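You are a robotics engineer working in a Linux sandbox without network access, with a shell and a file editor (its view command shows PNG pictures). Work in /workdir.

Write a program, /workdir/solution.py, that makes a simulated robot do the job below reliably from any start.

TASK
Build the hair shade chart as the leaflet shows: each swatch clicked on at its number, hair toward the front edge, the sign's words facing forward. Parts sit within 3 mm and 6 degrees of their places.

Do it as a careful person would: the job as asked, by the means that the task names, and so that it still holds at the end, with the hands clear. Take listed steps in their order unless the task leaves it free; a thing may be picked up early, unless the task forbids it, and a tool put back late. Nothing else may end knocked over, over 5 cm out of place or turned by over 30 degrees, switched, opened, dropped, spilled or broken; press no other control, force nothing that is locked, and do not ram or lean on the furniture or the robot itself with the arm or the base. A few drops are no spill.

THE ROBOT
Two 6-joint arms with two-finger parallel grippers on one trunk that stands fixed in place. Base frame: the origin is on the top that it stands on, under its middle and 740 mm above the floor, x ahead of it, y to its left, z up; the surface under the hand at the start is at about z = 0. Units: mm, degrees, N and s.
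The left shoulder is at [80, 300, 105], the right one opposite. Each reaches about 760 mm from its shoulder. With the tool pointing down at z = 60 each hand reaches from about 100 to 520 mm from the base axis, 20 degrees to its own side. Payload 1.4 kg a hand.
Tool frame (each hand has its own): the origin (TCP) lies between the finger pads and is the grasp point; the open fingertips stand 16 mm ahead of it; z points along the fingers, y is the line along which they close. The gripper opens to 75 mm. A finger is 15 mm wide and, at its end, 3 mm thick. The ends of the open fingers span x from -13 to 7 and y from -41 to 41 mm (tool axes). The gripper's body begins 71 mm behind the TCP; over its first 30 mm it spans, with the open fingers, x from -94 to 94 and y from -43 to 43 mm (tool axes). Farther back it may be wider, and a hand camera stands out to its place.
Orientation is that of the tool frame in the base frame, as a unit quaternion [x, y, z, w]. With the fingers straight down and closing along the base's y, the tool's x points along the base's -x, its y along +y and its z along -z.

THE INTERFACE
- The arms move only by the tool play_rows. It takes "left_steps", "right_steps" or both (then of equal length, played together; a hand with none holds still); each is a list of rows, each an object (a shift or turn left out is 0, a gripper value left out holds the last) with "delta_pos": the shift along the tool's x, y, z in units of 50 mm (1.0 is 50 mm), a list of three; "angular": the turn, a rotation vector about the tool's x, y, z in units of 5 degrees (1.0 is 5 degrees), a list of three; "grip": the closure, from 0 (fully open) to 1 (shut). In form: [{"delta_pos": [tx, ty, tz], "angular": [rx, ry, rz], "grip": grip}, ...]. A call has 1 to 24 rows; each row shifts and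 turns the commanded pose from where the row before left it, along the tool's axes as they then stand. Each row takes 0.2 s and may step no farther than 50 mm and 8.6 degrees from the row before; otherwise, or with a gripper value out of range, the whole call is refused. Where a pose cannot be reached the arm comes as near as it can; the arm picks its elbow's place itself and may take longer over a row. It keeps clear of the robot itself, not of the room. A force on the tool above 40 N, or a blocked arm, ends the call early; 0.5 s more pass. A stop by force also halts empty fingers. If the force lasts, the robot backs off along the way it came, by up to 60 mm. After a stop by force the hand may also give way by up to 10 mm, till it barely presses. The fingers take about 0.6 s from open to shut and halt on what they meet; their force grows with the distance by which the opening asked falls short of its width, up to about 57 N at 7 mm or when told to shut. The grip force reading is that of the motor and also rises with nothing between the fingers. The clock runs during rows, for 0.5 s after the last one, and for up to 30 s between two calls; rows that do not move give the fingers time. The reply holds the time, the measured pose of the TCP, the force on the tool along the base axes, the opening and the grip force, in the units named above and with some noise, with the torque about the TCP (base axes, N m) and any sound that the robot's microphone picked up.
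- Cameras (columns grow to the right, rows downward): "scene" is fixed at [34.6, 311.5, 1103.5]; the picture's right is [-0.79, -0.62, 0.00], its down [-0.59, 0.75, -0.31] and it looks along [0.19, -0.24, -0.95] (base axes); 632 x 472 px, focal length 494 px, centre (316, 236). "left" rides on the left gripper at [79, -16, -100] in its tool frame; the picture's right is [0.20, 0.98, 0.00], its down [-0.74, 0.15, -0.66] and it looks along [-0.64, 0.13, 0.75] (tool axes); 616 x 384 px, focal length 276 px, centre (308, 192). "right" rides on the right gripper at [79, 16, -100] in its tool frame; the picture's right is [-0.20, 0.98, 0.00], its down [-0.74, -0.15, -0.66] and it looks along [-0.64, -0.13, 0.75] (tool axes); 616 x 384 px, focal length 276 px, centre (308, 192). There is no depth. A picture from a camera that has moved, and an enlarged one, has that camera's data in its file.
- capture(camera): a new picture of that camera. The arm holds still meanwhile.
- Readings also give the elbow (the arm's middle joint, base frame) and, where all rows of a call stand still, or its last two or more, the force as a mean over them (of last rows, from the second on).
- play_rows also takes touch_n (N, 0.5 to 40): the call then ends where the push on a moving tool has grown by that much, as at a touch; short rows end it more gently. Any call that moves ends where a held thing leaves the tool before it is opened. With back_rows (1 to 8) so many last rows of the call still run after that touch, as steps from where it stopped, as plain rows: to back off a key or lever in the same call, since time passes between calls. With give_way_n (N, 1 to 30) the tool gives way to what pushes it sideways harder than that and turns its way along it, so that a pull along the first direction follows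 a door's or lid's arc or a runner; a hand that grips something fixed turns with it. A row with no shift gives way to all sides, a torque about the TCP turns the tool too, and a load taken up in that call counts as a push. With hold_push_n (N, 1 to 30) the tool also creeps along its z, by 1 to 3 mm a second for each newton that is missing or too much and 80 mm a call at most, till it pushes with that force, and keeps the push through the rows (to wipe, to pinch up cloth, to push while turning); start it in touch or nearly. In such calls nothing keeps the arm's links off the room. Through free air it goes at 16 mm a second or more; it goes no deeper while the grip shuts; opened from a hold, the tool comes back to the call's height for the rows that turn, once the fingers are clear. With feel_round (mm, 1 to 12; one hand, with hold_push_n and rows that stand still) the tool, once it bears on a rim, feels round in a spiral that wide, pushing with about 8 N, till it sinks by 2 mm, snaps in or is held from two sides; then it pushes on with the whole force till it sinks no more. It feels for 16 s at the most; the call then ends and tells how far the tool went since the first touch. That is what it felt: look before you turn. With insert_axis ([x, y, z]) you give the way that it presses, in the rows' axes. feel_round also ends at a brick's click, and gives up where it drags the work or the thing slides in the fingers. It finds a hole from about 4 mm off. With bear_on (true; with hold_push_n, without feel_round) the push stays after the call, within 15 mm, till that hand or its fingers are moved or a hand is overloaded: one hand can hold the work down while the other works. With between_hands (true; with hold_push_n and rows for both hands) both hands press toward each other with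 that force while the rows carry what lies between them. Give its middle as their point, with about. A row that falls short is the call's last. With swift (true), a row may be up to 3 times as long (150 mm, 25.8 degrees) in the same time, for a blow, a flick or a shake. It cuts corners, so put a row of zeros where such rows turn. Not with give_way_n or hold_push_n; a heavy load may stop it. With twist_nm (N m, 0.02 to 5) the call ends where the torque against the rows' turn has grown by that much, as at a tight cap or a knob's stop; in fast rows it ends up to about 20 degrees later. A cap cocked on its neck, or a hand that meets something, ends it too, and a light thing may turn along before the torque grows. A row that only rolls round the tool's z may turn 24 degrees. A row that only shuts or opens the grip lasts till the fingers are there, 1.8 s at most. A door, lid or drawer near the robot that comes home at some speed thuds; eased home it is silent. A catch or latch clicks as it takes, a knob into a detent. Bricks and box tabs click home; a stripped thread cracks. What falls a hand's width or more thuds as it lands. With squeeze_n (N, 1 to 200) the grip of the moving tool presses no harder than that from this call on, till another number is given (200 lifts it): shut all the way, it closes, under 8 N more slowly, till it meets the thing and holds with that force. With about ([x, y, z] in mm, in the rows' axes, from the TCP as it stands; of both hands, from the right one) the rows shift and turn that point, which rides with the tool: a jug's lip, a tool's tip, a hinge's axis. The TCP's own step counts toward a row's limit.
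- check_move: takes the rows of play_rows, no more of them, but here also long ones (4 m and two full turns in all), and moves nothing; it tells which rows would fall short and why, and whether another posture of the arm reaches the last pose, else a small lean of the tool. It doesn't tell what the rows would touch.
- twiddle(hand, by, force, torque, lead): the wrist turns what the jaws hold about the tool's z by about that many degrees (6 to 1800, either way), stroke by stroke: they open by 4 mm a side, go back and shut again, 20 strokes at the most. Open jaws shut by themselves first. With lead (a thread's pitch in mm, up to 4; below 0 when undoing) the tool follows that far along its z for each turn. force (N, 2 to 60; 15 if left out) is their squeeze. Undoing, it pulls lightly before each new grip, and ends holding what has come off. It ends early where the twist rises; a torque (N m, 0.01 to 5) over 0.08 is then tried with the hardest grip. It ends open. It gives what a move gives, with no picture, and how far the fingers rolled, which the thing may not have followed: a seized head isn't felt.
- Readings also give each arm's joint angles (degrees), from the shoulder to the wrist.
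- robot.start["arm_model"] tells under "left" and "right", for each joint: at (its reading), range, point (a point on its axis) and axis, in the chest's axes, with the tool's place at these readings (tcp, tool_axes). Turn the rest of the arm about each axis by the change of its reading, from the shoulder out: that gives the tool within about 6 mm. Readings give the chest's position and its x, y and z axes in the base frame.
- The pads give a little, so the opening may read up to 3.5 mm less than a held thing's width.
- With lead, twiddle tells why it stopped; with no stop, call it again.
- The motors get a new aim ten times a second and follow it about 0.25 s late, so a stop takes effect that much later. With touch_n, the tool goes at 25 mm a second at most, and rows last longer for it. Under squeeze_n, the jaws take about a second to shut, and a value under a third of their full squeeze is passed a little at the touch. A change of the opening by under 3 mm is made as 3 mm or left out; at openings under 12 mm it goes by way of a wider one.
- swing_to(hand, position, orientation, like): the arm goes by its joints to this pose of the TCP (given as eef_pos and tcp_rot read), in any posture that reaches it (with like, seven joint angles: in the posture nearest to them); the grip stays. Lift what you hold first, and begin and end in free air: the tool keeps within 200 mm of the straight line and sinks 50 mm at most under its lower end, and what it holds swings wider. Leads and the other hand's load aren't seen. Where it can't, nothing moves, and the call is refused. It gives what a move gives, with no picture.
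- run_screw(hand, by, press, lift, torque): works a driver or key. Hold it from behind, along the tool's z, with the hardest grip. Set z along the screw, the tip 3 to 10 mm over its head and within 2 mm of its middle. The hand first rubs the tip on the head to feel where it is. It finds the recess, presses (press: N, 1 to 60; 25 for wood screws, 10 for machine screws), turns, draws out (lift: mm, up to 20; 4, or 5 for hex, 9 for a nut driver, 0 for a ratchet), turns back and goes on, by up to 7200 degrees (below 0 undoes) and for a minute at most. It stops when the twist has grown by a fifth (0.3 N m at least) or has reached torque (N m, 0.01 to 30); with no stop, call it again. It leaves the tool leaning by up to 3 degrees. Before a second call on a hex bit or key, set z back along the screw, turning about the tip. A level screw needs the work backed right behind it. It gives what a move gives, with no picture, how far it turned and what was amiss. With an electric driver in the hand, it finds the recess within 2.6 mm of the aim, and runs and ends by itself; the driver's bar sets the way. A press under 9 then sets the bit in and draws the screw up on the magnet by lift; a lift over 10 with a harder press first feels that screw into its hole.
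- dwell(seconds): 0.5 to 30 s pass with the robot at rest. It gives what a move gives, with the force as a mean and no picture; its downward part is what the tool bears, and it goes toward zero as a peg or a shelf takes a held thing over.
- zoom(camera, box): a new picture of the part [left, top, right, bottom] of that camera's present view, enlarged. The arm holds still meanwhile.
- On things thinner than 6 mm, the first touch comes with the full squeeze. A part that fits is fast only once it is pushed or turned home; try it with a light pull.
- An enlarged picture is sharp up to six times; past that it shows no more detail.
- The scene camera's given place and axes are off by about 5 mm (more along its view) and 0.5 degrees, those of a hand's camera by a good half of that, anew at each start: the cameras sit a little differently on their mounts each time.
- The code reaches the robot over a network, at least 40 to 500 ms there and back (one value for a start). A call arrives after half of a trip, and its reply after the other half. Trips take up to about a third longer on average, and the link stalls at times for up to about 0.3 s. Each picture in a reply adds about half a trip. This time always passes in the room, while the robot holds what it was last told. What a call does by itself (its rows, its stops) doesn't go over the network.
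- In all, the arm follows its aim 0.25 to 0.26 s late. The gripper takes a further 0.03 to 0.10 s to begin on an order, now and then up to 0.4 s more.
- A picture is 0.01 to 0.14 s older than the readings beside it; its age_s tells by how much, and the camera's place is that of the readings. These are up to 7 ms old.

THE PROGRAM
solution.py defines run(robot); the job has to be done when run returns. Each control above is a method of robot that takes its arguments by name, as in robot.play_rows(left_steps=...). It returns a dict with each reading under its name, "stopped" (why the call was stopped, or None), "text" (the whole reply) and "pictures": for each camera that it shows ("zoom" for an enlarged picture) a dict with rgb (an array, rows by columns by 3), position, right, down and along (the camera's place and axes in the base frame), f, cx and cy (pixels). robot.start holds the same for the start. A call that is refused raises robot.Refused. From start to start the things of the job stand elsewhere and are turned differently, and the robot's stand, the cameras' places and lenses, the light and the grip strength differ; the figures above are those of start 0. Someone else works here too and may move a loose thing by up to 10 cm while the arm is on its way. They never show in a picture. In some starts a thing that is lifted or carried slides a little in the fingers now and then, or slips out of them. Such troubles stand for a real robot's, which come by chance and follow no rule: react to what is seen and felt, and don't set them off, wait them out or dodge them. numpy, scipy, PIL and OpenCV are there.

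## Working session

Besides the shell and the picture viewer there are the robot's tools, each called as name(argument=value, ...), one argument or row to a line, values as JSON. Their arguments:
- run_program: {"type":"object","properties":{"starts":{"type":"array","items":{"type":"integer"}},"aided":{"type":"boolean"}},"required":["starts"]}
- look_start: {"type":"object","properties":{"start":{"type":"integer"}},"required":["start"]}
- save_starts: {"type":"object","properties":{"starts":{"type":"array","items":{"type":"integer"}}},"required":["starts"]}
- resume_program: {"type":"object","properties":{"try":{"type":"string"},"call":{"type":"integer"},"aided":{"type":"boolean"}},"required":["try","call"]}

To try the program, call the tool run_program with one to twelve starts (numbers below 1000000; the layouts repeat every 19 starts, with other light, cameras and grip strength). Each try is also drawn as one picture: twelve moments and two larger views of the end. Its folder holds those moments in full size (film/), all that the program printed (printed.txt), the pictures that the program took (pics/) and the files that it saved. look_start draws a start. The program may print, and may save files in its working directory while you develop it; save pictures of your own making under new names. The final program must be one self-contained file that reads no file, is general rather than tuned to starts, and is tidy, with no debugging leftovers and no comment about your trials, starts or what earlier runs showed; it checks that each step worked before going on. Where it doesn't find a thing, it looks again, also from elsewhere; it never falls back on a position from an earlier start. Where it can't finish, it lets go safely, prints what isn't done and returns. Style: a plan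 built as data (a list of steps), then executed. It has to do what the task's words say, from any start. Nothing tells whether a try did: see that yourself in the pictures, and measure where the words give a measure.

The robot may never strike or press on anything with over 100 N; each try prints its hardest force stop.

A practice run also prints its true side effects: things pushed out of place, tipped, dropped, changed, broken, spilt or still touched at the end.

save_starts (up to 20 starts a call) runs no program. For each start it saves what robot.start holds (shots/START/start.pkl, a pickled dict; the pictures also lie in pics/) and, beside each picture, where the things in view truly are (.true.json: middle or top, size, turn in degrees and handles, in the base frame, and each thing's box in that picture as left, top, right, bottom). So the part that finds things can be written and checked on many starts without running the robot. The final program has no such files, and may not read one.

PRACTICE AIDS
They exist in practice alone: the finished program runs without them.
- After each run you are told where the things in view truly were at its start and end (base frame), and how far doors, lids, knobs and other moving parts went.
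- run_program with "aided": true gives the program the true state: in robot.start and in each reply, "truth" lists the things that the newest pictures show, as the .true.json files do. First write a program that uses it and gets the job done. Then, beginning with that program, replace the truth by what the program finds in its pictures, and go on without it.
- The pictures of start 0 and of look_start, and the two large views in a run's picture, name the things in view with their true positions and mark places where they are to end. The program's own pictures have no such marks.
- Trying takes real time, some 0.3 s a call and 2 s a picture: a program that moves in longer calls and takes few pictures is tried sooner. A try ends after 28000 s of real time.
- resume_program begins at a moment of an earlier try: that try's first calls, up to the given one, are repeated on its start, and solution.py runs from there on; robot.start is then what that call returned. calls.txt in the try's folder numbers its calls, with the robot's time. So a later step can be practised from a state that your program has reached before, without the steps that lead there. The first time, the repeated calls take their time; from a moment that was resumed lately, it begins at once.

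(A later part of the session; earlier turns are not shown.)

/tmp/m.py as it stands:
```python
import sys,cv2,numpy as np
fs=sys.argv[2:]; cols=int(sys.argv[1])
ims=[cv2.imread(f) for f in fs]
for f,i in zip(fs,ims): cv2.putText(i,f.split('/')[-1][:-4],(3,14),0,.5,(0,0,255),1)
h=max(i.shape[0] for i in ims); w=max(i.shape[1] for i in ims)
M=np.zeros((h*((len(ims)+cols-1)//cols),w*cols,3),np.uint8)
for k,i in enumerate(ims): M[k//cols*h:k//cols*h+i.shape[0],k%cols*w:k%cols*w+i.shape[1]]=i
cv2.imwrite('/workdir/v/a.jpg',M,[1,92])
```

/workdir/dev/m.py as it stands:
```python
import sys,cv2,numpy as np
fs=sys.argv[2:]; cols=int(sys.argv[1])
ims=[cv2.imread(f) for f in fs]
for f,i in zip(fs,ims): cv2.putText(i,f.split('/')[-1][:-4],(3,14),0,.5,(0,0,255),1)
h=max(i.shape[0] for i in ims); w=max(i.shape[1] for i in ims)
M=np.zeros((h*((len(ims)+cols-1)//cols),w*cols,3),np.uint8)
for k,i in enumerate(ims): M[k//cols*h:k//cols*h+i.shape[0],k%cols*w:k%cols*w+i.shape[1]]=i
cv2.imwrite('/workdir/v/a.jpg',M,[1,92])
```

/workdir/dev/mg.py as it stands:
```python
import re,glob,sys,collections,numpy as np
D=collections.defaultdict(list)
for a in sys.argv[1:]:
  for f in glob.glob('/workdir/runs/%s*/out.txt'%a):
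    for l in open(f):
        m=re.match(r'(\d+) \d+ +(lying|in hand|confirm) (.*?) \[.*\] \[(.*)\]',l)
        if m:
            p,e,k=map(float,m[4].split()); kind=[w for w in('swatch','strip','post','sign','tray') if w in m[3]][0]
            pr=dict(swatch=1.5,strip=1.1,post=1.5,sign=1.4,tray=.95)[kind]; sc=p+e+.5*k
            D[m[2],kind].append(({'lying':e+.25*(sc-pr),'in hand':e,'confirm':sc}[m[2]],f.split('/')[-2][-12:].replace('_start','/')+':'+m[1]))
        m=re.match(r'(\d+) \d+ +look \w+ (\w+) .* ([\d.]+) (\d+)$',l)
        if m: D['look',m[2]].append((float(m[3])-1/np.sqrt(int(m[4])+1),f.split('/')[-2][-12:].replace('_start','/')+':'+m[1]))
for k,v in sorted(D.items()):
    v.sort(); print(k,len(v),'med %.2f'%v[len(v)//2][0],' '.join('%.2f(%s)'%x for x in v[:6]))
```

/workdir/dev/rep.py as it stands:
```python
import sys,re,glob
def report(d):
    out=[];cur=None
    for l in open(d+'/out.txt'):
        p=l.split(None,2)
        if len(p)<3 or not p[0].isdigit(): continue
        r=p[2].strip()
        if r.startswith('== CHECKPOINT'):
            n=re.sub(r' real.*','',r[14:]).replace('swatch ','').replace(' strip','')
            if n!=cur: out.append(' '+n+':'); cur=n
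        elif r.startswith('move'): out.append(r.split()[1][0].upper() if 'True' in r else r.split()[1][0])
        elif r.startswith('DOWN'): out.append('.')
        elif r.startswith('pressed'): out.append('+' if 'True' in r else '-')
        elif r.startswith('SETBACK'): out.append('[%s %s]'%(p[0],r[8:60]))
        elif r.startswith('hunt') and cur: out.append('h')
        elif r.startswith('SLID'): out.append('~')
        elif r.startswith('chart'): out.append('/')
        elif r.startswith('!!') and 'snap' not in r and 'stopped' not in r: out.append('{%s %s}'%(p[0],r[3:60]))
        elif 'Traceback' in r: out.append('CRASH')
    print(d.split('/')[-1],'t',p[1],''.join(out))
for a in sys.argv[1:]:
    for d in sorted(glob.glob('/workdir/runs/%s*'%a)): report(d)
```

run_program(
  starts=[513238,121059,638572,263354,732762,770077],
)

```text
start 513238: the program ran to its end; ended at 1177 s after 555 calls; force stops 0; side effects: none; picture: runs/041_start513238/film.png
truly, at the start (base frame, mm): chart base middle [355.0, 52.0, 15.0], turned -90.0 degrees; sign post middle [480.0, -422.0, 9.0], turned -138.0 degrees; sign post middle [297.0, -339.0, 41.0], turned -136.0 degrees; chart sign middle [470.0, -240.0, 37.0], turned -90.0 degrees; fashion shade strip middle [336.0, 373.0, 16.0], turned -90.0 degrees; natural shade strip middle [228.0, 373.0, 16.0], turned -90.0 degrees; warm shade strip middle [471.0, 428.0, 16.0], turned -85.0 degrees; hair swatch middle [299.0, -291.0, 14.0], turned -90.0 degrees; hair swatch middle [385.0, -238.0, 14.0], turned -90.0 degrees; hair swatch middle [213.0, -185.0, 14.0], turned -90.0 degrees; hair swatch middle [299.0, -132.0, 14.0], turned -90.0 degrees; hair swatch middle [385.0, -132.0, 14.0],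 turned -90.0 degrees; hair swatch middle [213.0, -291.0, 14.0], turned -90.0 degrees; hair swatch middle [299.0, -185.0, 14.0], turned -90.0 degrees; hair swatch middle [299.0, -238.0, 14.0], turned -90.0 degrees; hair swatch middle [213.0, -238.0, 14.0], turned -90.0 degrees
truly, at the end (base frame, mm): chart base middle [355.0, 52.0, 15.0], turned -90.0 degrees; sign post middle [483.0, -49.0, 51.0], turned 90.0 degrees; sign post middle [484.0, 151.0, 51.0], turned -89.0 degrees; chart sign middle [483.0, 50.0, 63.0], turned -90.0 degrees; fashion shade strip middle [250.0, 52.0, 26.0], turned -90.0 degrees; natural shade strip middle [419.0, 52.0, 26.0], turned -90.0 degrees; warm shade strip middle [335.0, 52.0, 26.0], turned -90.0 degrees; hair swatch middle [413.0, 129.0, 29.0], turned -90.0 degrees; hair swatch middle [412.0, 78.0, 29.0], turned -91.0 degrees; hair swatch middle [412.0, 26.0, 29.0], turned -92.0 degrees; hair swatch middle [412.0, -27.0, 29.0], turned -90.0 degrees; hair swatch middle [328.0, 130.0, 29.0], turned -90.0 degrees; hair swatch middle [328.0, 78.0, 29.0], turned -90.0 degrees; hair swatch middle [328.0, 26.0, 29.0], turned -90.0 degrees; hair swatch middle [328.0, -26.0, 29.0], turned -90.0 degrees; hair swatch middle [243.0, 130.0, 29.0], turned -90.0 degrees
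Setback: stopped in row 9 (left hand): the held thing left the tool; the commanded pose is now the measured one
The shade chart is built.

start 121059: the program ran to its end; ended at 1191 s after 552 calls; force stops 0; side effects: none; picture: runs/041_start121059/film.png
truly, at the start (base frame, mm): chart base middle [355.0, 52.0, 15.0], turned -90.0 degrees; sign post middle [480.0, -422.0, 9.0], turned -138.0 degrees; sign post middle [297.0, -339.0, 41.0], turned -136.0 degrees; chart sign middle [470.0, -240.0, 37.0], turned -90.0 degrees; fashion shade strip middle [336.0, 373.0, 16.0], turned -90.0 degrees; natural shade strip middle [228.0, 373.0, 16.0], turned -90.0 degrees; warm shade strip middle [471.0, 428.0, 16.0], turned -85.0 degrees; hair swatch middle [299.0, -291.0, 14.0], turned -90.0 degrees; hair swatch middle [385.0, -238.0, 14.0], turned -90.0 degrees; hair swatch middle [213.0, -185.0, 14.0], turned -90.0 degrees; hair swatch middle [299.0, -132.0, 14.0], turned -90.0 degrees; hair swatch middle [385.0, -132.0, 14.0], turned -90.0 degrees; hair swatch middle [213.0, -291.0, 14.0], turned -90.0 degrees; hair swatch middle [299.0, -185.0, 14.0], turned -90.0 degrees; hair swatch middle [299.0, -238.0, 14.0], turned -90.0 degrees; hair swatch middle [213.0, -238.0, 14.0], turned -90.0 degrees
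truly, at the end (base frame, mm): chart base middle [355.0, 52.0, 15.0], turned -90.0 degrees; sign post middle [483.0, -49.0, 51.0], turned 90.0 degrees; sign post middle [484.0, 151.0, 51.0], turned -90.0 degrees; chart sign middle [484.0, 50.0, 63.0], turned -90.0 degrees; fashion shade strip middle [250.0, 53.0, 26.0], turned -90.0 degrees; natural shade strip middle [420.0, 51.0, 26.0], turned -90.0 degrees; warm shade strip middle [335.0, 51.0, 26.0], turned -90.0 degrees; hair swatch middle [413.0, 130.0, 29.0], turned -91.0 degrees; hair swatch middle [412.0, 77.0, 29.0], turned -90.0 degrees; hair swatch middle [412.0, 25.0, 29.0], turned -90.0 degrees; hair swatch middle [412.0, -27.0, 29.0], turned -91.0 degrees; hair swatch middle [328.0, 129.0, 29.0], turned -90.0 degrees; hair swatch middle [328.0, 77.0, 29.0], turned -90.0 degrees; hair swatch middle [328.0, 25.0, 29.0], turned -90.0 degrees; hair swatch middle [328.0, -27.0, 29.0], turned -90.0 degrees; hair swatch middle [244.0, 130.0, 29.0], turned -89.0 degrees
Setback: stopped in row 5 (right hand): the held thing left the tool; the commanded pose is now the measured one
The shade chart is built.

start 638572: the program ran to its end; ended at 1224 s after 554 calls; force stops 0; side effects: none; picture: runs/041_start638572/film.png
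truly, at the start (base frame, mm): chart base middle [339.0, 110.0, 15.0], turned -87.0 degrees; sign post middle [536.0, -249.0, 9.0], turned -89.0 degrees; sign post middle [435.0, -304.0, 41.0], turned 99.0 degrees; chart sign middle [466.0, -200.0, 37.0], turned -93.0 degrees; fashion shade strip middle [335.0, 430.0, 16.0], turned -90.0 degrees; natural shade strip middle [227.0, 430.0, 16.0], turned -90.0 degrees; warm shade strip middle [485.0, 483.0, 17.0], turned -101.0 degrees; hair swatch middle [292.0, -241.0, 14.0], turned -93.0 degrees; hair swatch middle [381.0, -193.0, 14.0], turned -93.0 degrees; hair swatch middle [212.0, -130.0, 14.0], turned -93.0 degrees; hair swatch middle [301.0, -82.0, 14.0], turned -93.0 degrees; hair swatch middle [387.0, -87.0, 14.0], turned -93.0 degrees; hair swatch middle [206.0, -235.0, 14.0], turned -93.0 degrees; hair swatch middle [298.0, -135.0, 14.0], turned -93.0 degrees; hair swatch middle [295.0, -188.0, 14.0], turned -93.0 degrees; hair swatch middle [209.0, -183.0, 14.0], turned -93.0 degrees
truly, at the end (base frame, mm): chart base middle [339.0, 110.0, 15.0], turned -87.0 degrees; sign post middle [473.0, 18.0, 51.0], turned 94.0 degrees; sign post middle [461.0, 218.0, 51.0], turned -86.0 degrees; chart sign middle [467.0, 117.0, 63.0], turned -87.0 degrees; fashion shade strip middle [236.0, 103.0, 26.0], turned -87.0 degrees; natural shade strip middle [402.0, 114.0, 26.0], turned -87.0 degrees; warm shade strip middle [319.0, 110.0, 26.0], turned -87.0 degrees; hair swatch middle [391.0, 192.0, 29.0], turned -87.0 degrees; hair swatch middle [394.0, 140.0, 29.0], turned -87.0 degrees; hair swatch middle [397.0, 87.0, 29.0], turned -86.0 degrees; hair swatch middle [400.0, 36.0, 29.0], turned -86.0 degrees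; hair swatch middle [307.0, 187.0, 29.0], turned -88.0 degrees; hair swatch middle [310.0, 135.0, 29.0], turned -86.0 degrees; hair swatch middle [313.0, 83.0, 29.0], turned -87.0 degrees; hair swatch middle [316.0, 31.0, 29.0], turned -86.0 degrees; hair swatch middle [224.0, 181.0, 29.0], turned -86.0 degrees
The shade chart is built.

start 263354: the program ran to its end; ended at 1285 s after 534 calls; force stops 0; side effects: none; picture: runs/041_start263354/film.png
truly, at the start (base frame, mm): chart base middle [350.0, 13.0, 15.0], turned -92.0 degrees; chart sign middle [470.0, -290.0, 37.0], turned -90.0 degrees; fashion shade strip middle [341.0, 362.0, 16.0], turned -90.0 degrees; natural shade strip middle [233.0, 363.0, 16.0], turned -90.0 degrees; warm shade strip middle [449.0, 362.0, 16.0], turned -90.0 degrees; hair swatch middle [299.0, -341.0, 14.0], turned -90.0 degrees; hair swatch middle [385.0, -288.0, 14.0], turned -90.0 degrees; hair swatch middle [213.0, -235.0, 14.0], turned -90.0 degrees; hair swatch middle [299.0, -182.0, 14.0], turned -90.0 degrees; hair swatch middle [385.0, -182.0, 14.0], turned -90.0 degrees; hair swatch middle [213.0, -341.0, 14.0], turned -90.0 degrees; hair swatch middle [310.0, -228.0, 14.0], turned 86.0 degrees; hair swatch middle [299.0, -288.0, 14.0], turned -90.0 degrees; hair swatch middle [213.0, -288.0, 14.0], turned -90.0 degrees; hair swatch middle [394.0, -352.0, 14.0], turned -75.0 degrees; hair swatch middle [213.0, -182.0, 14.0], turned -90.0 degrees
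truly, at the end (base frame, mm): chart base middle [350.0, 13.0, 15.0], turned -92.0 degrees; sign post middle [481.0, 109.0, 51.0], turned -92.0 degrees; sign post middle [476.0, -91.0, 51.0], turned 88.0 degrees; chart sign middle [479.0, 10.0, 63.0], turned -91.0 degrees; fashion shade strip middle [246.0, 15.0, 26.0], turned -91.0 degrees; natural shade strip middle [415.0, 11.0, 26.0], turned -92.0 degrees; warm shade strip middle [330.0, 14.0, 26.0], turned -92.0 degrees; hair swatch middle [410.0, 89.0, 29.0], turned -92.0 degrees; hair swatch middle [408.0, 37.0, 29.0], turned -92.0 degrees; hair swatch middle [407.0, -14.0, 29.0], turned -92.0 degrees; hair swatch middle [405.0, -67.0, 29.0], turned -91.0 degrees; hair swatch middle [325.0, 92.0, 29.0], turned -91.0 degrees; hair swatch middle [323.0, 40.0, 29.0], turned -92.0 degrees; hair swatch middle [322.0, -12.0, 29.0], turned -91.0 degrees; hair swatch middle [320.0, -64.0, 29.0], turned -92.0 degrees; hair swatch middle [241.0, 93.0, 29.0], turned -91.0 degrees
The shade chart is built.

start 732762: the program ran to its end; ended at 1130 s after 513 calls; force stops 0; side effects: none; picture: runs/041_start732762/film.png
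truly, at the start (base frame, mm): chart base middle [347.0, 56.0, 15.0], turned -93.0 degrees; sign post middle [466.0, -410.0, 9.0], turned -90.0 degrees; sign post middle [250.0, -406.0, 35.0], turned 131.0 degrees; chart sign middle [470.0, -240.0, 37.0], turned -90.0 degrees; fashion shade strip middle [335.0, 380.0, 16.0], turned -90.0 degrees; natural shade strip middle [227.0, 380.0, 16.0], turned -90.0 degrees; warm shade strip middle [443.0, 380.0, 16.0], turned -90.0 degrees; hair swatch middle [299.0, -291.0, 14.0], turned -90.0 degrees; hair swatch middle [385.0, -238.0, 14.0], turned -90.0 degrees; hair swatch middle [213.0, -185.0, 14.0], turned -90.0 degrees; hair swatch middle [299.0, -132.0, 14.0], turned -90.0 degrees; hair swatch middle [385.0, -132.0, 14.0], turned -90.0 degrees; hair swatch middle [213.0, -291.0, 14.0], turned -90.0 degrees; hair swatch middle [299.0, -185.0, 14.0], turned -90.0 degrees; hair swatch middle [299.0, -238.0, 14.0], turned -90.0 degrees; hair swatch middle [213.0, -238.0, 14.0], turned -90.0 degrees
truly, at the end (base frame, mm): chart base middle [347.0, 56.0, 15.0], turned -93.0 degrees; sign post middle [469.0, -51.0, 51.0], turned 86.0 degrees; sign post middle [481.0, 148.0, 51.0], turned -93.0 degrees; chart sign middle [475.0, 48.0, 63.0], turned -93.0 degrees; fashion shade strip middle [243.0, 63.0, 26.0], turned -93.0 degrees; natural shade strip middle [410.0, 52.0, 26.0], turned -94.0 degrees; warm shade strip middle [327.0, 57.0, 26.0], turned -93.0 degrees; hair swatch middle [408.0, 130.0, 29.0], turned -93.0 degrees; hair swatch middle [405.0, 79.0, 29.0], turned -94.0 degrees; hair swatch middle [402.0, 27.0, 29.0], turned -93.0 degrees; hair swatch middle [398.0, -25.0, 29.0], turned -94.0 degrees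; hair swatch middle [325.0, 135.0, 29.0], turned -94.0 degrees; hair swatch middle [321.0, 83.0, 29.0], turned -93.0 degrees; hair swatch middle [318.0, 31.0, 29.0], turned -93.0 degrees; hair swatch middle [315.0, -20.0, 29.0], turned -94.0 degrees; hair swatch middle [240.0, 141.0, 29.0], turned -93.0 degrees
The shade chart is built.

start 770077: the program ran to its end; ended at 1685 s after 747 calls; force stops 0; side effects: none; picture: runs/041_start770077/film.png
truly, at the start (base frame, mm): chart base middle [348.0, 92.0, 15.0], turned -91.0 degrees; sign post middle [331.0, -414.0, 9.0], turned -77.0 degrees; sign post middle [314.0, -337.0, 41.0], turned 12.0 degrees; chart sign middle [470.0, -240.0, 37.0], turned -90.0 degrees; fashion shade strip middle [335.0, 380.0, 16.0], turned -90.0 degrees; natural shade strip middle [227.0, 380.0, 16.0], turned -90.0 degrees; warm shade strip middle [443.0, 380.0, 16.0], turned -90.0 degrees; hair swatch middle [299.0, -291.0, 14.0], turned -90.0 degrees; hair swatch middle [385.0, -238.0, 14.0], turned -90.0 degrees; hair swatch middle [213.0, -185.0, 14.0], turned -90.0 degrees; hair swatch middle [299.0, -132.0, 14.0], turned -90.0 degrees; hair swatch middle [379.0, -129.0, 14.0], turned -2.0 degrees; hair swatch middle [221.0, -302.0, 14.0], turned 12.0 degrees; hair swatch middle [299.0, -185.0, 14.0], turned -90.0 degrees; hair swatch middle [287.0, -230.0, 14.0], turned -104.0 degrees; hair swatch middle [213.0, -238.0, 14.0], turned -90.0 degrees
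truly, at the end (base frame, mm): chart base middle [348.0, 92.0, 15.0], turned -91.0 degrees; sign post middle [474.0, -11.0, 51.0], turned 89.0 degrees; sign post middle [478.0, 189.0, 51.0], turned -91.0 degrees; chart sign middle [476.0, 88.0, 63.0], turned -91.0 degrees; fashion shade strip middle [244.0, 93.0, 26.0], turned -91.0 degrees; natural shade strip middle [412.0, 90.0, 26.0], turned -91.0 degrees; warm shade strip middle [328.0, 92.0, 26.0], turned -91.0 degrees; hair swatch middle [406.0, 168.0, 29.0], turned -91.0 degrees; hair swatch middle [405.0, 116.0, 29.0], turned -91.0 degrees; hair swatch middle [404.0, 64.0, 29.0], turned -90.0 degrees; hair swatch middle [403.0, 12.0, 29.0], turned -91.0 degrees; hair swatch middle [323.0, 171.0, 29.0], turned -93.0 degrees; hair swatch middle [322.0, 119.0, 29.0], turned -92.0 degrees; hair swatch middle [320.0, 67.0, 29.0], turned -92.0 degrees; hair swatch middle [319.0, 14.0, 29.0], turned -90.0 degrees; hair swatch middle [239.0, 171.0, 29.0], turned -91.0 degrees
Setback: stopped in row 5 (left hand): the held thing left the tool; the commanded pose is now the measured one
Setback: it is not seen between the fingers
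Setback: no hand can take it
The shade chart is built.
```

```bash
cd /workdir && python dev/rep.py 041; python dev/mg.py 041; grep -n "SETBACK\|SLID\|ROUTE\|DISMISS" runs/041_*/out.txt | cut -c1-250
```

```text
041_start121059 t 1191  natural:L. warm:L. fashion:L./ 1.0:rL.+ 4.0:R.+ 7.0:R.+ 10.0:R.+/ 5.6:R.+ 6.4:rrR.+ 8.3:R..+ 9.5:R.+/ V2:r[319 stopped in row 5 (right hand): the held thing left t]/hrR.+ B1:R.+ T3:R.+ S1:R..+/ left post:rL. right post:rrR./ sign:R~../ end:
041_start263354 t 1285  natural:L. warm:L. fashion:L./ 1.0:R.+ 4.0:R.+ 7.0:rR..+ 10.0:R.+/ 5.6:R.+ 6.4:rR..+ 8.3:rR.+ 9.5:R.+/ V2:rR.+ B1:R.+ T3:R.+ S1:R.+/ left post:rL. right post:rrrrR./ sign:R../ end:
041_start513238 t 1177  natural:L. warm:L. fashion:L./ 1.0:rL. 4.0:R.+ 7.0:R.+ 10.0:R.+/ 5.6:R..+ 6.4:rrR.+ 8.3:R.+ 9.5:R.+/ V2:R.+ B1:R.+ T3:R. S1:R.+/ left post:rL[418 stopped in row 9 (left hand): the held thing left th]/hl~L. right post:rrR./ sign:R../ end:
041_start638572 t 1224  natural:L. warm:L. fashion:L./ 1.0:rL.+ 4.0:rL.+ 7.0:L.+ 10.0:L.+/ natural:L/ 5.6:L.+ 6.4:rL. 8.3:R.+ 9.5:R.+/ V2:L.+ B1:R.+ T3:L.+ S1:R.+/ left post:rL. right post:rrL./ sign:R..L../ end:
041_start732762 t 1130  natural:L. warm:L. fashion:L./ 1.0:rL.+ 4.0:R.+ 7.0:R.+ 10.0:R.+/ 5.6:R.+ 6.4:rR..+ 8.3:R.+ 9.5:R.+/ V2:rR.+ B1:R.+ T3:L.+ S1:R.+/ left post:rL. right post:rrR./ sign:R../ end:
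041_start770077 t 1684  natural:L. warm:L[62 stopped in row 5 (left hand): the held thing left th]/hL. fashion:L./ 1.0:rrL.+ 4.0:rL.+ 7.0:R.+ 10.0:R.+/ natural:L/ 5.6:rL.... 6.4:R.+ 8.3:R.+ 9.5:R.+/ V2:rL.+ B1:R.+ T3:R.+ S1:R.+/ left post:L. right post:rrrR./ sign:R..~....[591 it is not seen between the fingers]/hhhhhhh[668 no hand can take it]/hhr../ end:
('confirm', 'post') 85 med 1.74 1.08(/263354:532) 1.10(/263354:492) 1.11(/770077:614) 1.11(/770077:682) 1.16(/513238:553) 1.19(/638572:492)
('confirm', 'sign') 43 med 2.16 0.01(/770077:614) 0.88(/770077:682) 1.88(/513238:318) 1.89(/513238:515) 1.90(/513238:116) 1.90(/513238:208)
('confirm', 'strip') 128 med 1.25 0.92(/770077:246) 0.92(/770077:267) 0.92(/770077:379) 0.92(/770077:545) 0.93(/638572:209) 0.93(/638572:231)
('confirm', 'swatch') 515 med 1.97 1.41(/513238:397) 1.41(/513238:116) 1.42(/513238:116) 1.43(/513238:515) 1.43(/513238:553) 1.43(/513238:434)
('confirm', 'tray') 86 med 1.49 0.86(/513238:553) 0.88(/513238:434) 0.90(/513238:397) 0.90(/513238:515) 0.92(/513238:318) 0.95(/770077:614)
('in hand', 'post') 45 med 0.75 0.27(/513238:445) 0.48(/732762:454) 0.55(/121059:468) 0.56(/121059:455) 0.59(/638572:435) 0.59(/732762:452)
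('in hand', 'sign') 20 med 0.68 0.28(/770077:567) 0.34(/770077:591) 0.41(/770077:557) 0.42(/770077:555) 0.43(/770077:580) 0.50(/121059:521)
('in hand', 'strip') 36 med 0.79 0.71(/121059:49) 0.71(/121059:51) 0.73(/263354:49) 0.74(/263354:51) 0.75(/121059:78) 0.75(/121059:80)
('in hand', 'swatch') 172 med 0.81 0.64(/770077:289) 0.66(/638572:171) 0.66(/732762:333) 0.67(/263354:181) 0.67(/638572:186) 0.68(/770077:223)
('look', 'False') 276 med 0.68 0.47(/121059:44) 0.48(/121059:463) 0.49(/513238:467) 0.49(/638572:497) 0.51(/121059:72) 0.52(/638572:519)
('look', 'True') 341 med 0.68 0.48(/121059:51) 0.48(/121059:55) 0.48(/121059:49) 0.49(/638572:50) 0.53(/638572:52) 0.54(/638572:56)
('lying', 'post') 49 med 0.91 0.66(/770077:506) 0.67(/121059:463) 0.70(/513238:467) 0.72(/770077:504) 0.76(/770077:493) 0.77(/770077:489)
('lying', 'sign') 17 med 0.80 0.51(/770077:712) 0.57(/638572:519) 0.64(/732762:478) 0.64(/513238:520) 0.69(/121059:516) 0.69(/638572:515)
('lying', 'strip') 39 med 0.87 0.71(/263354:44) 0.72(/121059:86) 0.72(/121059:44) 0.73(/263354:86) 0.75(/638572:58) 0.78(/121059:55)
('lying', 'swatch') 164 med 0.94 0.76(/638572:192) 0.76(/638572:329) 0.77(/770077:272) 0.78(/732762:340) 0.80(/732762:215) 0.82(/638572:363)
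runs/041_start121059/out.txt:153:104 236    ROUTE None 3 [71.61 56.69 41.76 30.16 30.16 30.16 37.28 30.16 30.16 30.16 30.16 30.16 30.16] [ 312.3 -479.2 167.6 321.49 -291.07 54.26]
runs/041_start121059/out.txt:418:319 687 SETBACK stopped in row 5 (right hand): the held thing left the tool; the commanded pose is now the measured one
runs/041_start121059/out.txt:652:521 1119   SLID
runs/041_start513238/out.txt:154:119 252    ROUTE None 3 [71.61 56.73 41.83 30.16 30.16 30.16 37. 30.16 30.16 30.16 30.16 30.16 30.16] [ 312.8 -478.8 166.5 323.01 -291.62 53.59]
runs/041_start513238/out.txt:522:418 862 SETBACK stopped in row 9 (left hand): the held thing left the tool; the commanded pose is now the measured one
runs/041_start513238/out.txt:553:445 919   SLID
runs/041_start770077/out.txt:101:62 150 SETBACK stopped in row 5 (left hand): the held thing left the tool; the commanded pose is now the measured one
runs/041_start770077/out.txt:705:567 1228   SLID
runs/041_start770077/out.txt:731:591 1314 SETBACK it is not seen between the fingers
runs/041_start770077/out.txt:760:623 1378   DISMISS right tray [ 326.28 -240.99 0. ]
runs/041_start770077/out.txt:762:623 1378   DISMISS sign [ 445.56 -239.34 5.17]
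runs/041_start770077/out.txt:770:637 1401   DISMISS sign [ 386.68 -475.33 62. ]
runs/041_start770077/out.txt:782:668 1452 SETBACK no hand can take it
```

```bash
cd /workdir && sed -n 680,830p runs/041_start770077/out.txt | grep -v "  confirm" | cut -c1-220
```

```text
547 1166 == CHECKPOINT sign real 1693 cpu 197 rss 622
547 1166  move right 1.67 True  [469.78 91.57 32. ] -1 0 grip [ 0. 0.71 -0.71] [ 0. -45. 52.]
550 1172   look right False [-0.1 1.72 0.06 0. 0.01 0.52] sigma [2.53 2.28 2.29 0.53 0.52 0.6 ] 0.61 2704
550 1172   lying sign [ 0.52 2.66 -0.08 0.36 -1.27 0.19] [0.36 0.86 0. ]
551 1177    settle [-0.32 0.34 1.01 0.04 -0.04 -0.11] [-0.1 0.19 -0.43 0.38 0.07 -0.06] [0. 0. 0. 0. 0. 0.]
552 1178   width 2.6
555 1185   look right True [-1.06 -0.7 -1.11 -0.3 -0.29 -0.08] sigma [2.37 2.19 2.13 0.47 0.47 0.51] 0.64 614
555 1185   in hand sign [-1.64 -0.74 -0.51 0.67 -0.48 -0.23] [0.26 0.42 0. ]
555 1185   slid? sign [11.02 -1.07 6.65 0.45 -9.71 -0.39] [0.27 0.36 0. ]
556 1189    settle [ 3.59 6.23 3.43 -1.17 0.41 0.92] [-0.29 -0.04 -0.69 -0.6 0.39 -0.19] [-0.04 0.07 -0.23 0.19 0.02 -0.02]
557 1189   look right True [ 0.74 -1.47 -0.09 -0.02 0.04 0.06] sigma [1.3 1.33 1.57 0.36 0.36 0.37] 0.69 567
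557 1189   in hand sign [-1.19 -0.96 -0.61 0.38 -0.66 -0.17] [0.25 0.41 0. ]
557 1189   slid? sign [ 8.36 -0.88 7.37 0.21 -9.31 0.01] [0.27 0.4 0. ]
557 1189   aim [[ -8.67 0.73 -4.59] [-10.19 0.8 -4.95]]
558 1193    settle [ 2.81 1.81 0.9 -0.45 0.27 0.6 ] [ 0.03 -0.12 -0.22 -0.39 0.15 -0.09] [-0.16 0.05 -0.67 -0.17 0.22 -0.08]
558 1193   aim [[-2.68 -1.26 -2.61] [-2.3 -1.14 -3.51]]
559 1195    settle [ 0.92 0.01 -0.48 -0.09 0.33 0.06] [ 0.04 -0.19 0.42 -0.67 -0.15 0.26] [-0.14 0.01 -0.75 -0.38 0.27 -0.11]
559 1195   aim [[-0.12 -1.3 -0.24] [-0.2 -1.15 -1.32]]
563 1217   DOWN [[ 1.84 1.73 34.89] [ 1.79 1.72 35.89]] [-0.4 -0.1 -1.2]
565 1223   DOWN [[ 4.98 8.36 15.63] [ 2.73 8.17 24.66]] [-1.3 -0.4 2.9]
566 1228    settle [ 0.5 -0.57 -0.41 -0.03 -0.04 0.21] [ 0.13 -0.12 0.16 -0.13 0.12 -0.07] [-0.13 -0.06 -0.52 -0.79 0.22 -0.02]
567 1228   look right True [ 0.08 -0.2 -0.44 0.2 -0.08 0.14] sigma [1.14 1.18 1.42 0.33 0.32 0.33] 0.7 558
567 1228   in hand sign [ 0.13 0.42 0.13 -0.24 0.34 -0.23] [0.24 0.28 0. ]
567 1228   slid? sign [ 9.76 0.84 7.55 -0.3 17.52 0.52] [0.45 0.57 0. ]
567 1228   SLID
567 1228   aim [[ -1.89 -16.74 2.36] [ -3.11 -17.93 -58.55]]
568 1234    settle [ 1.92 -4.09 0.01 0.65 0.24 -0.7 ] [ 0.12 -0.33 0.18 0.35 -0.58 0.58] [-0.09 -0.1 -0.47 -0.84 0.26 -0.04]
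568 1234   aim [[ 5.01 -1.01 -1.65] [ 5.87 -0.92 -2.42]]
569 1236    settle [ 1.31 -3.1 -0.75 0.75 0.29 -0.28] [ 0.11 -0.05 -0.03 0.3 -0.7 0.13] [-0.09 -0.1 -0.47 -0.84 0.26 -0.04]
569 1236   aim [[ 3.42 -1.56 -0.81] [ 5.24 -1.46 -1.75]]
570 1238    settle [-1.34 -1.62 -0.78 0.24 -0.17 -0.7 ] [ 0.08 0.09 0.02 0.31 -0.05 0.37] [-0.05 -0.12 -0.48 -0.71 -0.19 0. ]
570 1238   aim [[ 2.55 -0.12 1.46] [ 2.18 -0.19 2.01]]
571 1241    settle [ 0.07 -1.41 -1.03 0.24 0.13 -0.3 ] [ 0.11 0. 0.15 -0.22 -0.18 0.39] [-0.02 -0.08 -0.47 -0.57 -0.2 0.18]
576 1264   DOWN [[ 1.38 1.29 37.25] [ 2.15 1.26 39.09]] [-0.7 -0.4 0.1]
578 1270   DOWN [[3.29 4.9 4.09] [2.17 4.84 9.48]] [-0.4 -0.2 0.5]
579 1275    settle [-1.57 0.1 0.61 0.15 -0.04 -0.14] [-0.15 0.12 -0. 0.24 -0.23 -0.22] [ 0.02 -0.08 -0.42 -0.65 -0.27 0.39]
580 1275   look right True [-0.17 1.11 0.62 -0.08 0.1 0.06] sigma [1.93 1.99 1.83 0.46 0.45 0.45] 0.9 49
580 1275   in hand sign [-1.37 0.69 0.28 0.82 -0.71 0.56] [0.3 0.43 0. ]
580 1275   slid? sign [ 1.19 0.38 3.35 0.2 -19.31 -0.2 ] [0.31 0.45 0. ]
580 1275   aim [[-0.43 2.02 1.95] [ 3.77 1.46 5.03]]
581 1278    settle [-1.37 -1.08 -1.21 0.16 0.01 -0.16] [ 0.1 0.05 0.31 -0.29 -0.06 0.14] [-0.03 -0.04 -0.42 -0.57 -0.35 0.31]
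581 1278   aim [[ 1.26 -0.67 1.71] [ 1.48 -0.67 1.7 ]]
582 1280    settle [-0.19 -0.76 0.48 0.03 -0.12 -0.06] [-0. -0.14 0.1 0.25 0.05 -0.11] [ 0. -0.02 -0.28 -0.69 -0.37 0.36]
582 1280   aim [[ 0.84 0.66 -0.04] [ 0.81 0.6 0.36]]
587 1303   DOWN [[ 1.13 1.17 34.36] [ 1.18 1.17 35.1 ]] [ 0.3 -0.3 0.1]
589 1309   DOWN [[ 4.57 5.18 5.41] [ 2.31 5.12 10.81]] [-0.2 -0.5 1.3]
590 1314    settle [1.04 1.19 0.79 0.07 0.01 0.39] [-0.1 0.15 -0.56 0.58 -0.13 -0.57] [ 0. -0.07 -0.25 -0.6 -0.35 0.32]
591 1314   look right True [-0.49 0.56 0.06 0.34 -0.13 0.12] sigma [1.29 1.51 1.73 0.4 0.37 0.42] 0.86 50
591 1314   in hand sign [-0.8 0.48 -0.08 0.03 -1.59 0.15] [0.31 0.34 0. ]
591 1314   slid? sign [ 4.97 0.57 3.24 0.54 -9.5 0.94] [0.3 0.41 0. ]
591 1314 SETBACK it is not seen between the fingers
596 1322   look right False [ 1.37 1.1 -1.13 0.22 0.02 0.22] sigma [1.47 1.37 1.54 0.36 0.35 0.36] 0.58 2411
614 1342   chart [ 0. -0. 0. 0. 0. -0.] 0.69 3201 [ 0. -0. 0. 0. 0. -0.] 0.69
614 1342   hunt sign [659.55 77.26 -0.18] 89 4 [ 0.47 0.81 0. -0.37]
616 1365 == CHECKPOINT sign real 2029 cpu 215 rss 683
619 1370   look right False [-0.12 0.28 0.02 0.05 -0.11 0.02] sigma [1.21 1.25 1.19 0.32 0.31 0.31] 0.69 2541
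621 1374   look right False [ 0.24 -0.76 0.21 -0.12 -0.13 0.01] sigma [1.14 1.14 1.12 0.29 0.3 0.29] 0.66 2356
623 1378   look right False [-0.68 -0.21 -0.35 0.1 -0.01 0.27] sigma [1.38 1.39 1.22 0.32 0.33 0.31] 0.56 1721
623 1378   review right tray [-0.6 -0.24 0. -0. 0. -0.15] [0.42 0.48 0. 0.68] [ 326.28 -240.99 0. ]
623 1378   DISMISS right tray [ 326.28 -240.99 0. ]
623 1378   review sign [ 0.07 1.28 -0. -0. 0. 0.21] [ 0.2 0.16 -1.06 1. ] [ 445.56 -239.34 5.17]
623 1378   DISMISS sign [ 445.56 -239.34 5.17]
628 1378   find right tray [ 274.17 -241.25 0. ] 0 0 [0.51 0.67 0.7 0.23]
628 1378   hunt sign [516.05 -36.06 1.15] -178 35 [ 0.36 0.82 0. -0.32]
630 1392   look right False [-0.16 -3.53 -0.42 0.58 -0.2 0.09] sigma [1.47 1.45 1.3 0.34 0.33 0.33] 0.77 311
630 1392   review right tray [-0.03 -0.01 -0. 0. -0. -0.02] [0.4 0.78 0. 0.53] [ 274.17 -241.25 0. ]
635 1392   hunt sign [ 386.68 -475.33 -0. ] 90 0 [ 0.43 0.31 0.77 -0.28]
637 1401   look right False [-0.84 -2.95 -1.63 0.85 -0.33 0.2 ] sigma [1.62 1.48 1.47 0.36 0.36 0.34] 0.8 201
637 1401   review sign [ 0. -0. 0. 0. 0. 0.] [0.41 0. 0.76 0.82] [ 386.68 -475.33 62. ]
637 1401   DISMISS sign [ 386.68 -475.33 62. ]
641 1401   hunt sign [ 427.63 -245.43 3.04] -178 91 [ 0.41 0.93 0.4 -0.12]
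645 1419   look left False [ 0.19 0.07 0.8 -0.04 -0.2 0.08] sigma [1.22 1.22 1.16 0.31 0.31 0.3 ] 0.72 1793
647 1423   look left False [-0.46 0.12 0.1 -0.08 0.16 -0.2 ] sigma [1.17 1.19 1.13 0.3 0.3 0.3 ] 0.71 2447
649 1427   look left False [ 0.58 -0.15 1.01 -0.04 -0.26 0.19] sigma [1.42 1.49 1.26 0.33 0.34 0.32] 0.7 3214
654 1427   hunt sign [513.75 27.63 1.15] -178 35 [ 0.36 0.85 0. -0.29]
656 1438   look left False [-0.65 -0.42 0.96 -0.04 -0.03 -0.01] sigma [1.51 1.57 1.35 0.35 0.35 0.33] 0.78 911
656 1438   review left tray [-0.04 0.05 -0. -0. -0. -0.03] [0.62 0.86 0. 0.86] [327.41 382.55 0. ]
661 1438   hunt sign [546.03 374.18 28.01] 0 115 [ 0.39 0.38 1. -0.38]
663 1452   look left False [-0.31 0.62 0.67 0.03 -0.01 -0.04] sigma [1.69 1.47 1.5 0.35 0.36 0.34] 0.94 355
663 1452   review left tray [-0. -0. -0. -0. -0. 0.] [0.56 0.93 0. 0.61] [327.37 382.6 0. ]
668 1452   hunt sign [650.08 492.7 -0. ] -180 0 [ 0.43 0.43 0.98 -0.05]
668 1452 SETBACK no hand can take it
682 1495   chart [0. 0. 0. 0. 0. 0.] 0.69 3201 [0. 0. 0. 0. 0. 0.] 0.69
682 1495   hunt sign [ 651.46 -148.45 0.63] 78 7 [ 0.44 0.74 0. -0.31]
684 1519 == CHECKPOINT sign real 2262 cpu 312 rss 746
687 1524   look right False [ 0.27 0.01 -0.01 0.02 0.03 -0.08] sigma [1.1 1.12 1.09 0.29 0.29 0.28] 0.69 2544
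689 1528   look right False [ 0.11 -0.59 0.58 0. -0.15 0.03] sigma [1.07 1.07 1.06 0.28 0.28 0.27] 0.7 2302
691 1533   look right False [-0.42 0.03 -0.42 -0.01 0.07 0.08] sigma [1.28 1.29 1.15 0.3 0.3 0.29] 0.69 1479
691 1533   review right tray [ 0.06 -0.09 -0. -0. 0. -0.07] [0.49 0.7 0. 0.68] [ 274.17 -241.25 0. ]
696 1533   hunt sign [ 416.24 -242.41 15.24] -177 97 [ 0.49 0.69 0.94 -0. ]
698 1544   look right False [-0.28 1.18 -0.08 -0.18 0.1 0.09] sigma [1.43 1.39 1.26 0.32 0.32 0.31] 0.87 344
698 1544   review right tray [-0.15 0.1 -0. 0. 0. 0.1 ] [0.46 0.94 0. 0.41] [ 274.24 -241.34 0. ]
698 1544   review sign [ 0.24 -0.79 -0. -0. 0. -0.17] [0.45 0.75 0.71 0.63] [ 477.77 -240.72 7.79]
698 1544  move right 1.62 False  [ 343.72 -120.65 123.14] -24 73 grip [-0.95 0.32 0. ] [ 5.5 -25. 31. ]
701 1581   look right False [-0.93 -1.53 1.43 -0.31 -0.04 -0.28] sigma [1.48 1.42 1.44 0.36 0.36 0.35] 0.64 1607
701 1581   lying sign [ 2.11 -2.07 -5.22 -1.51 0.4 -0.83] [0.49 0.98 0.87]
702 1585    settle [-0.41 0.78 0.19 -0.18 0.11 0.04] [-0.11 -0. -0.01 -0.15 -0.09 -0.09] [0. 0. 0. 0. 0. 0.]
704 1588   width 60.7
707 1593   look right False [ 0.08 0.81 0.69 0.06 0.01 -0.1 ] sigma [1.49 1.49 1.4 0.36 0.36 0.36] 0.74 1186
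707 1593   in hand sign [ 1.09 -0.19 -0.01 0.09 -0.01 0.24] [ 0.5 0.91 -0.56]
710 1598   look left False [ 0.59 -1.7 1.09 0.12 -0.08 -0.14] sigma [2.59 2.8 2.19 0.54 0.55 0.57] 0.63 1706
710 1598   lying sign [ 0.19 -0.02 0.56 -0.13 0.51 0.13] [0.44 0.75 0. ]
711 1602    settle [-0.05 -0.45 0.24 0.09 -0.14 0.08] [-0.07 -0.05 0.06 0.06 -0.21 0.07] [0. 0. 0. 0. 0. 0.]
712 1602   look left False [0.81 0.42 0.16 0.04 0.09 0.15] sigma [1.48 1.48 1.37 0.36 0.36 0.36] 0.66 1392
712 1602   lying sign [ 1.01 0.74 0.01 -0.75 -0.18 -1.26] [0.45 0.6 0. ]
713 1607    settle [ 1.25 0.23 0.1 -0.02 0.26 -0.05] [-0.1 -0.1 0.02 0.07 0.17 -0.09] [-0.03 -0.02 0.02 0.02 -0.07 0.02]
714 1608   width 2.9
719 1620   look left True [-0.73 -0.71 0.84 -0. 0.27 -0.16] sigma [2.03 1.99 1.84 0.44 0.46 0.47] 0.7 1766
719 1620   in hand sign [ 0.46 0.49 -0.35 0.25 0.11 0.13] [0.42 0.85 0. ]
720 1624    settle [-2.23 1.08 1.29 -0.14 -0.6 -0.11] [ 0.01 0.18 -0.49 0.08 -0.59 -0.01] [-0.06 -0.05 0.03 0.05 -0.02 -0.01]
```

```bash
cd /workdir && grep -n "sign" runs/041_start638572/out.txt | tail -30 | cut -c1-200; tail -60 runs/041_start638572/out.txt | grep -v confirm | cut -c1-200; ls runs/041_start770077 | head -20; ls runs/041_start770077 | tail -50
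```

```text
7:17 15   hunt sign [ 464.65 -195.28 5.9 ] -3 0 [0.71 0.8 1.37 0.8 ]
48:26 72   review sign [-0.08 0.54 0. -0. -0. 0.04] [0.54 0.68 1.1 1. ] [ 464.65 -195.28 5.9 ]
154:104 224   confirm sign [ 0. 0.05 0. -0. -0. -0.01] [0.69 0.8 1.39]
272:209 443   confirm sign [ 0.01 -0.02 0. -0. -0. 0. ] [0.69 0.8 1.37]
297:231 481   confirm sign [ 0.01 -0.02 0. -0. -0. 0. ] [0.69 0.8 1.38]
406:324 671   confirm sign [ 0. -0.03 0. -0. -0. -0. ] [0.69 0.8 1.37]
509:409 852   confirm sign [-0. -0.01 0. -0. -0. -0.01] [0.7 0.8 1.39]
597:492 1057   confirm sign [-0. -0.09 0. -0. -0. -0.01] [0.73 0.8 1.45]
598:494 1074 == CHECKPOINT sign real 1521 cpu 168 rss 505
601:497 1080   lying sign [ 0.98 3.47 0.06 0.59 -1.57 0.18] [0.34 0.82 0. ]
605:502 1093   in hand sign [ 0.86 -0.7 -0.26 -0.48 1.73 -0.27] [0.35 0.68 0. ]
608:504 1098   in hand sign [ 0.69 -0.72 0.04 -0.57 1.97 -0.26] [0.4 0.67 0. ]
615:515 1133   lying sign [-8. -1.14 -1.49 0.56 -2.49 1.64] [0.35 0.76 0. ]
616:515 1133   RESULT sign [-6.7 -0.34 -1.46 0.38 -2.52 1.64]
617:515 1133 == CHECKPOINT sign real 1634 cpu 171 rss 505
620:519 1144   lying sign [ 1.1 1.3 -3.67 -1.88 0.84 -0.38] [0.37 0.66 0. ]
624:524 1155   in hand sign [ 1.82 0.61 -0.52 0.16 0.76 0.07] [0.31 0.68 0. ]
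627:526 1160   in hand sign [ 2.12 0.64 -0.42 -0.04 -0.2 0.09] [0.33 0.58 0. ]
628:526 1160   slid? sign [ 2.94 0.73 2.12 -0.32 -2.22 0.45] [0.31 0.61 0. ]
633:536 1193   lying sign [ 1.43 -0.98 -0.1 0.02 -1.09 -0.11] [0.27 0.88 0. ]
634:536 1193   RESULT sign [ 1.95 -1.1 -0.1 -0.05 -1.09 -0.11]
653:552 1208   confirm sign [ 0.76 -0.24 -0. 0. -0. -0.04] [0.61 0.96 1.42]
494 1074 == CHECKPOINT sign real 1521 cpu 168 rss 505
494 1074  move right 2.12 True  [461.63 123.01 32. ] 4 0 grip [ 0. 0.79 -0.61] [ 0. -45. 52.]
497 1080   look right False [-1.46 1.32 -0.58 0. 0.01 0.05] sigma [2.72 2.34 2.43 0.57 0.55 0.62] 0.51 2776
497 1080   lying sign [ 0.98 3.47 0.06 0.59 -1.57 0.18] [0.34 0.82 0. ]
498 1084    settle [ 0.67 0.12 0.79 -0.01 -0.22 0.04] [ 0.04 -0.12 -0.15 0.14 0.21 0.09] [0. 0. 0. 0. 0. 0.]
499 1086   width 2.7
502 1093   look right True [-1.82 1.51 -3.06 0.04 -0.28 -0.45] sigma [2.72 2.6 2.44 0.54 0.52 0.56] 0.66 311
502 1093   in hand sign [ 0.86 -0.7 -0.26 -0.48 1.73 -0.27] [0.35 0.68 0. ]
503 1098    settle [3.79 0.86 1.26 0.11 0.63 0.72] [-0.11 -0.09 -0.32 -0.14 -0.57 -0.34] [ 0.01 -0.04 -0.05 0.05 0.07 0.03]
504 1098   look right True [ 1.31 0.03 -1.37 0.05 0.02 0.07] sigma [1.26 1.34 1.61 0.37 0.36 0.44] 0.72 235
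504 1098   in hand sign [ 0.69 -0.72 0.04 -0.57 1.97 -0.26] [0.4 0.67 0. ]
504 1098   aim [[-1.91 -0.19 -2.57] [-0.83 0.24 -5.24]]
505 1101    settle [ 2.6 0.61 -0.03 -0.16 0.22 0.42] [ 0.09 -0.1 -0.14 -0.3 0.04 0.05] [-0.02 -0.07 -0.2 -0. -0.27 -0.13]
505 1101   aim [[-1.04 -1.53 -2.17] [-0.69 -1.4 -2.9 ]]
510 1124   DOWN [[-2.75 5.33 37.16] [-5.77 5.07 40.07]] [-0.6 1.7 -0.5]
512 1130   DOWN [[-4.21 9.52 -2.34] [-9.45 9.03 2.11]] [-0.7 0.6 -0.8]
515 1133   look right True [ 0.81 0.03 0.11 -0.01 0.1 0. ] sigma [1.3 1.35 1.49 0.34 0.34 0.39] 0.7 570
515 1133   lying sign [-8. -1.14 -1.49 0.56 -2.49 1.64] [0.35 0.76 0. ]
515 1133   RESULT sign [-6.7 -0.34 -1.46 0.38 -2.52 1.64]
515 1133 == CHECKPOINT sign real 1634 cpu 171 rss 505
515 1133  move left 0.88 True  [461.63 123.01 32. ] 4 0 grip [ 0. -0.56 -0.83] [ 0. 45. 52.]
519 1144   look left False [-0.06 0.36 -0.5 -0.03 -0.06 0.08] sigma [1.72 1.69 1.58 0.4 0.41 0.42] 0.54 2259
519 1144   lying sign [ 1.1 1.3 -3.67 -1.88 0.84 -0.38] [0.37 0.66 0. ]
520 1149    settle [ 0.22 -0.13 0.76 0.03 -0.05 -0.07] [-0.02 -0.03 -0.13 0.16 0.05 -0.08] [0. 0. 0. 0. 0. 0.]
521 1150   width 2.7
524 1155   look left True [-0.14 0.16 1.69 0.07 -0.17 -0.12] sigma [1.39 1.4 1.29 0.34 0.34 0.33] 0.63 1338
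524 1155   in hand sign [ 1.82 0.61 -0.52 0.16 0.76 0.07] [0.31 0.68 0. ]
525 1160    settle [ 2.1 -0.45 2.36 0.37 0.47 -0.25] [-0.04 -0.27 -0.2 -0.07 -0.34 -0.06] [-0.01 -0.01 -0.05 0.06 0.02 -0.03]
526 1160   look left True [ 0.52 0.26 -0.11 -0.11 -0.08 -0.14] sigma [1.26 1.25 1.25 0.32 0.32 0.31] 0.64 1230
526 1160   in hand sign [ 2.12 0.64 -0.42 -0.04 -0.2 0.09] [0.33 0.58 0. ]
526 1160   slid? sign [ 2.94 0.73 2.12 -0.32 -2.22 0.45] [0.31 0.61 0. ]
526 1160   aim [[-1.13 -0.64 -3.01] [-0.91 -0.39 -4.74]]
531 1184   DOWN [[ 0.53 -0.04 30.74] [ 0.68 -0.03 30.4 ]] [ 0. 0.1 -0.8]
533 1190   DOWN [[ 2.33 -1.41 0.65] [ 2.38 -1.42 -1.68]] [-2.5 -0.9 0.6]
536 1193   look left True [ 2.34 0.86 -0.66 -0.04 -0.11 -0.2 ] sigma [1.16 1.15 1.19 0.3 0.3 0.3 ] 0.64 1013
536 1193   lying sign [ 1.43 -0.98 -0.1 0.02 -1.09 -0.11] [0.27 0.88 0. ]
536 1193   RESULT sign [ 1.95 -1.1 -0.1 -0.05 -1.09 -0.11]
552 1208   chart [ 0.15 -0.02 0. 0. 0. 0.01] 0.66 3119 [ 0.15 -0.02 0. 0. 0. 0.01] 0.66
554 1224 == CHECKPOINT end real 1770 cpu 179 rss 505
c0041.pkl
c0056.pkl
c0082.pkl
c0097.pkl
c0131.pkl
c0142.pkl
c0152.pkl
c0170.pkl
c0181.pkl
c0198.pkl
c0216.pkl
c0248.pkl
c0269.pkl
c0280.pkl
c0314.pkl
c0332.pkl
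c0349.pkl
c0381.pkl
c0392.pkl
c0410.pkl
s0452_held.jpg
s0457_lying.jpg
s0473_survey.jpg
s0478_lying.jpg
s0483_held.jpg
s0485_held.jpg
s0489_lying.jpg
s0493_lying.jpg
s0498_held.jpg
s0504_lying.jpg
s0506_lying.jpg
s0512_held.jpg
s0517_lying.jpg
s0522_held.jpg
s0524_held.jpg
s0531_lying.jpg
s0545_survey.jpg
s0550_lying.jpg
s0555_held.jpg
s0557_held.jpg
s0567_held.jpg
s0580_held.jpg
s0591_held.jpg
s0614_survey.jpg
s0619_cal.jpg
s0621_cal.jpg
s0623_cal.jpg
s0630_cal.jpg
s0637_cal.jpg
s0645_cal.jpg
s0647_cal.jpg
s0649_cal.jpg
s0656_cal.jpg
s0663_cal.jpg
s0682_survey.jpg
s0687_cal.jpg
s0689_cal.jpg
s0691_cal.jpg
s0698_cal.jpg
s0701_lying.jpg
s0707_held.jpg
s0710_lying.jpg
s0712_lying.jpg
s0719_held.jpg
s0721_held.jpg
s0731_lying.jpg
s0745_survey.jpg
sights.pkl
solution.py
start.pkl
```

```bash
cd /workdir && d=runs/041_start770077; e=runs/041_start638572; python dev/m.py 3 $d/s0550_lying.jpg $d/s0555_held.jpg $d/s0557_held.jpg $d/s0567_held.jpg $d/s0580_held.jpg $d/s0591_held.jpg $e/s0497_lying.jpg $e/s0502_held.jpg $e/s0504_held.jpg $e/s0515_lying.jpg $d/s0623_cal.jpg $d/s0701_lying.jpg
```

```text
(no output)
```

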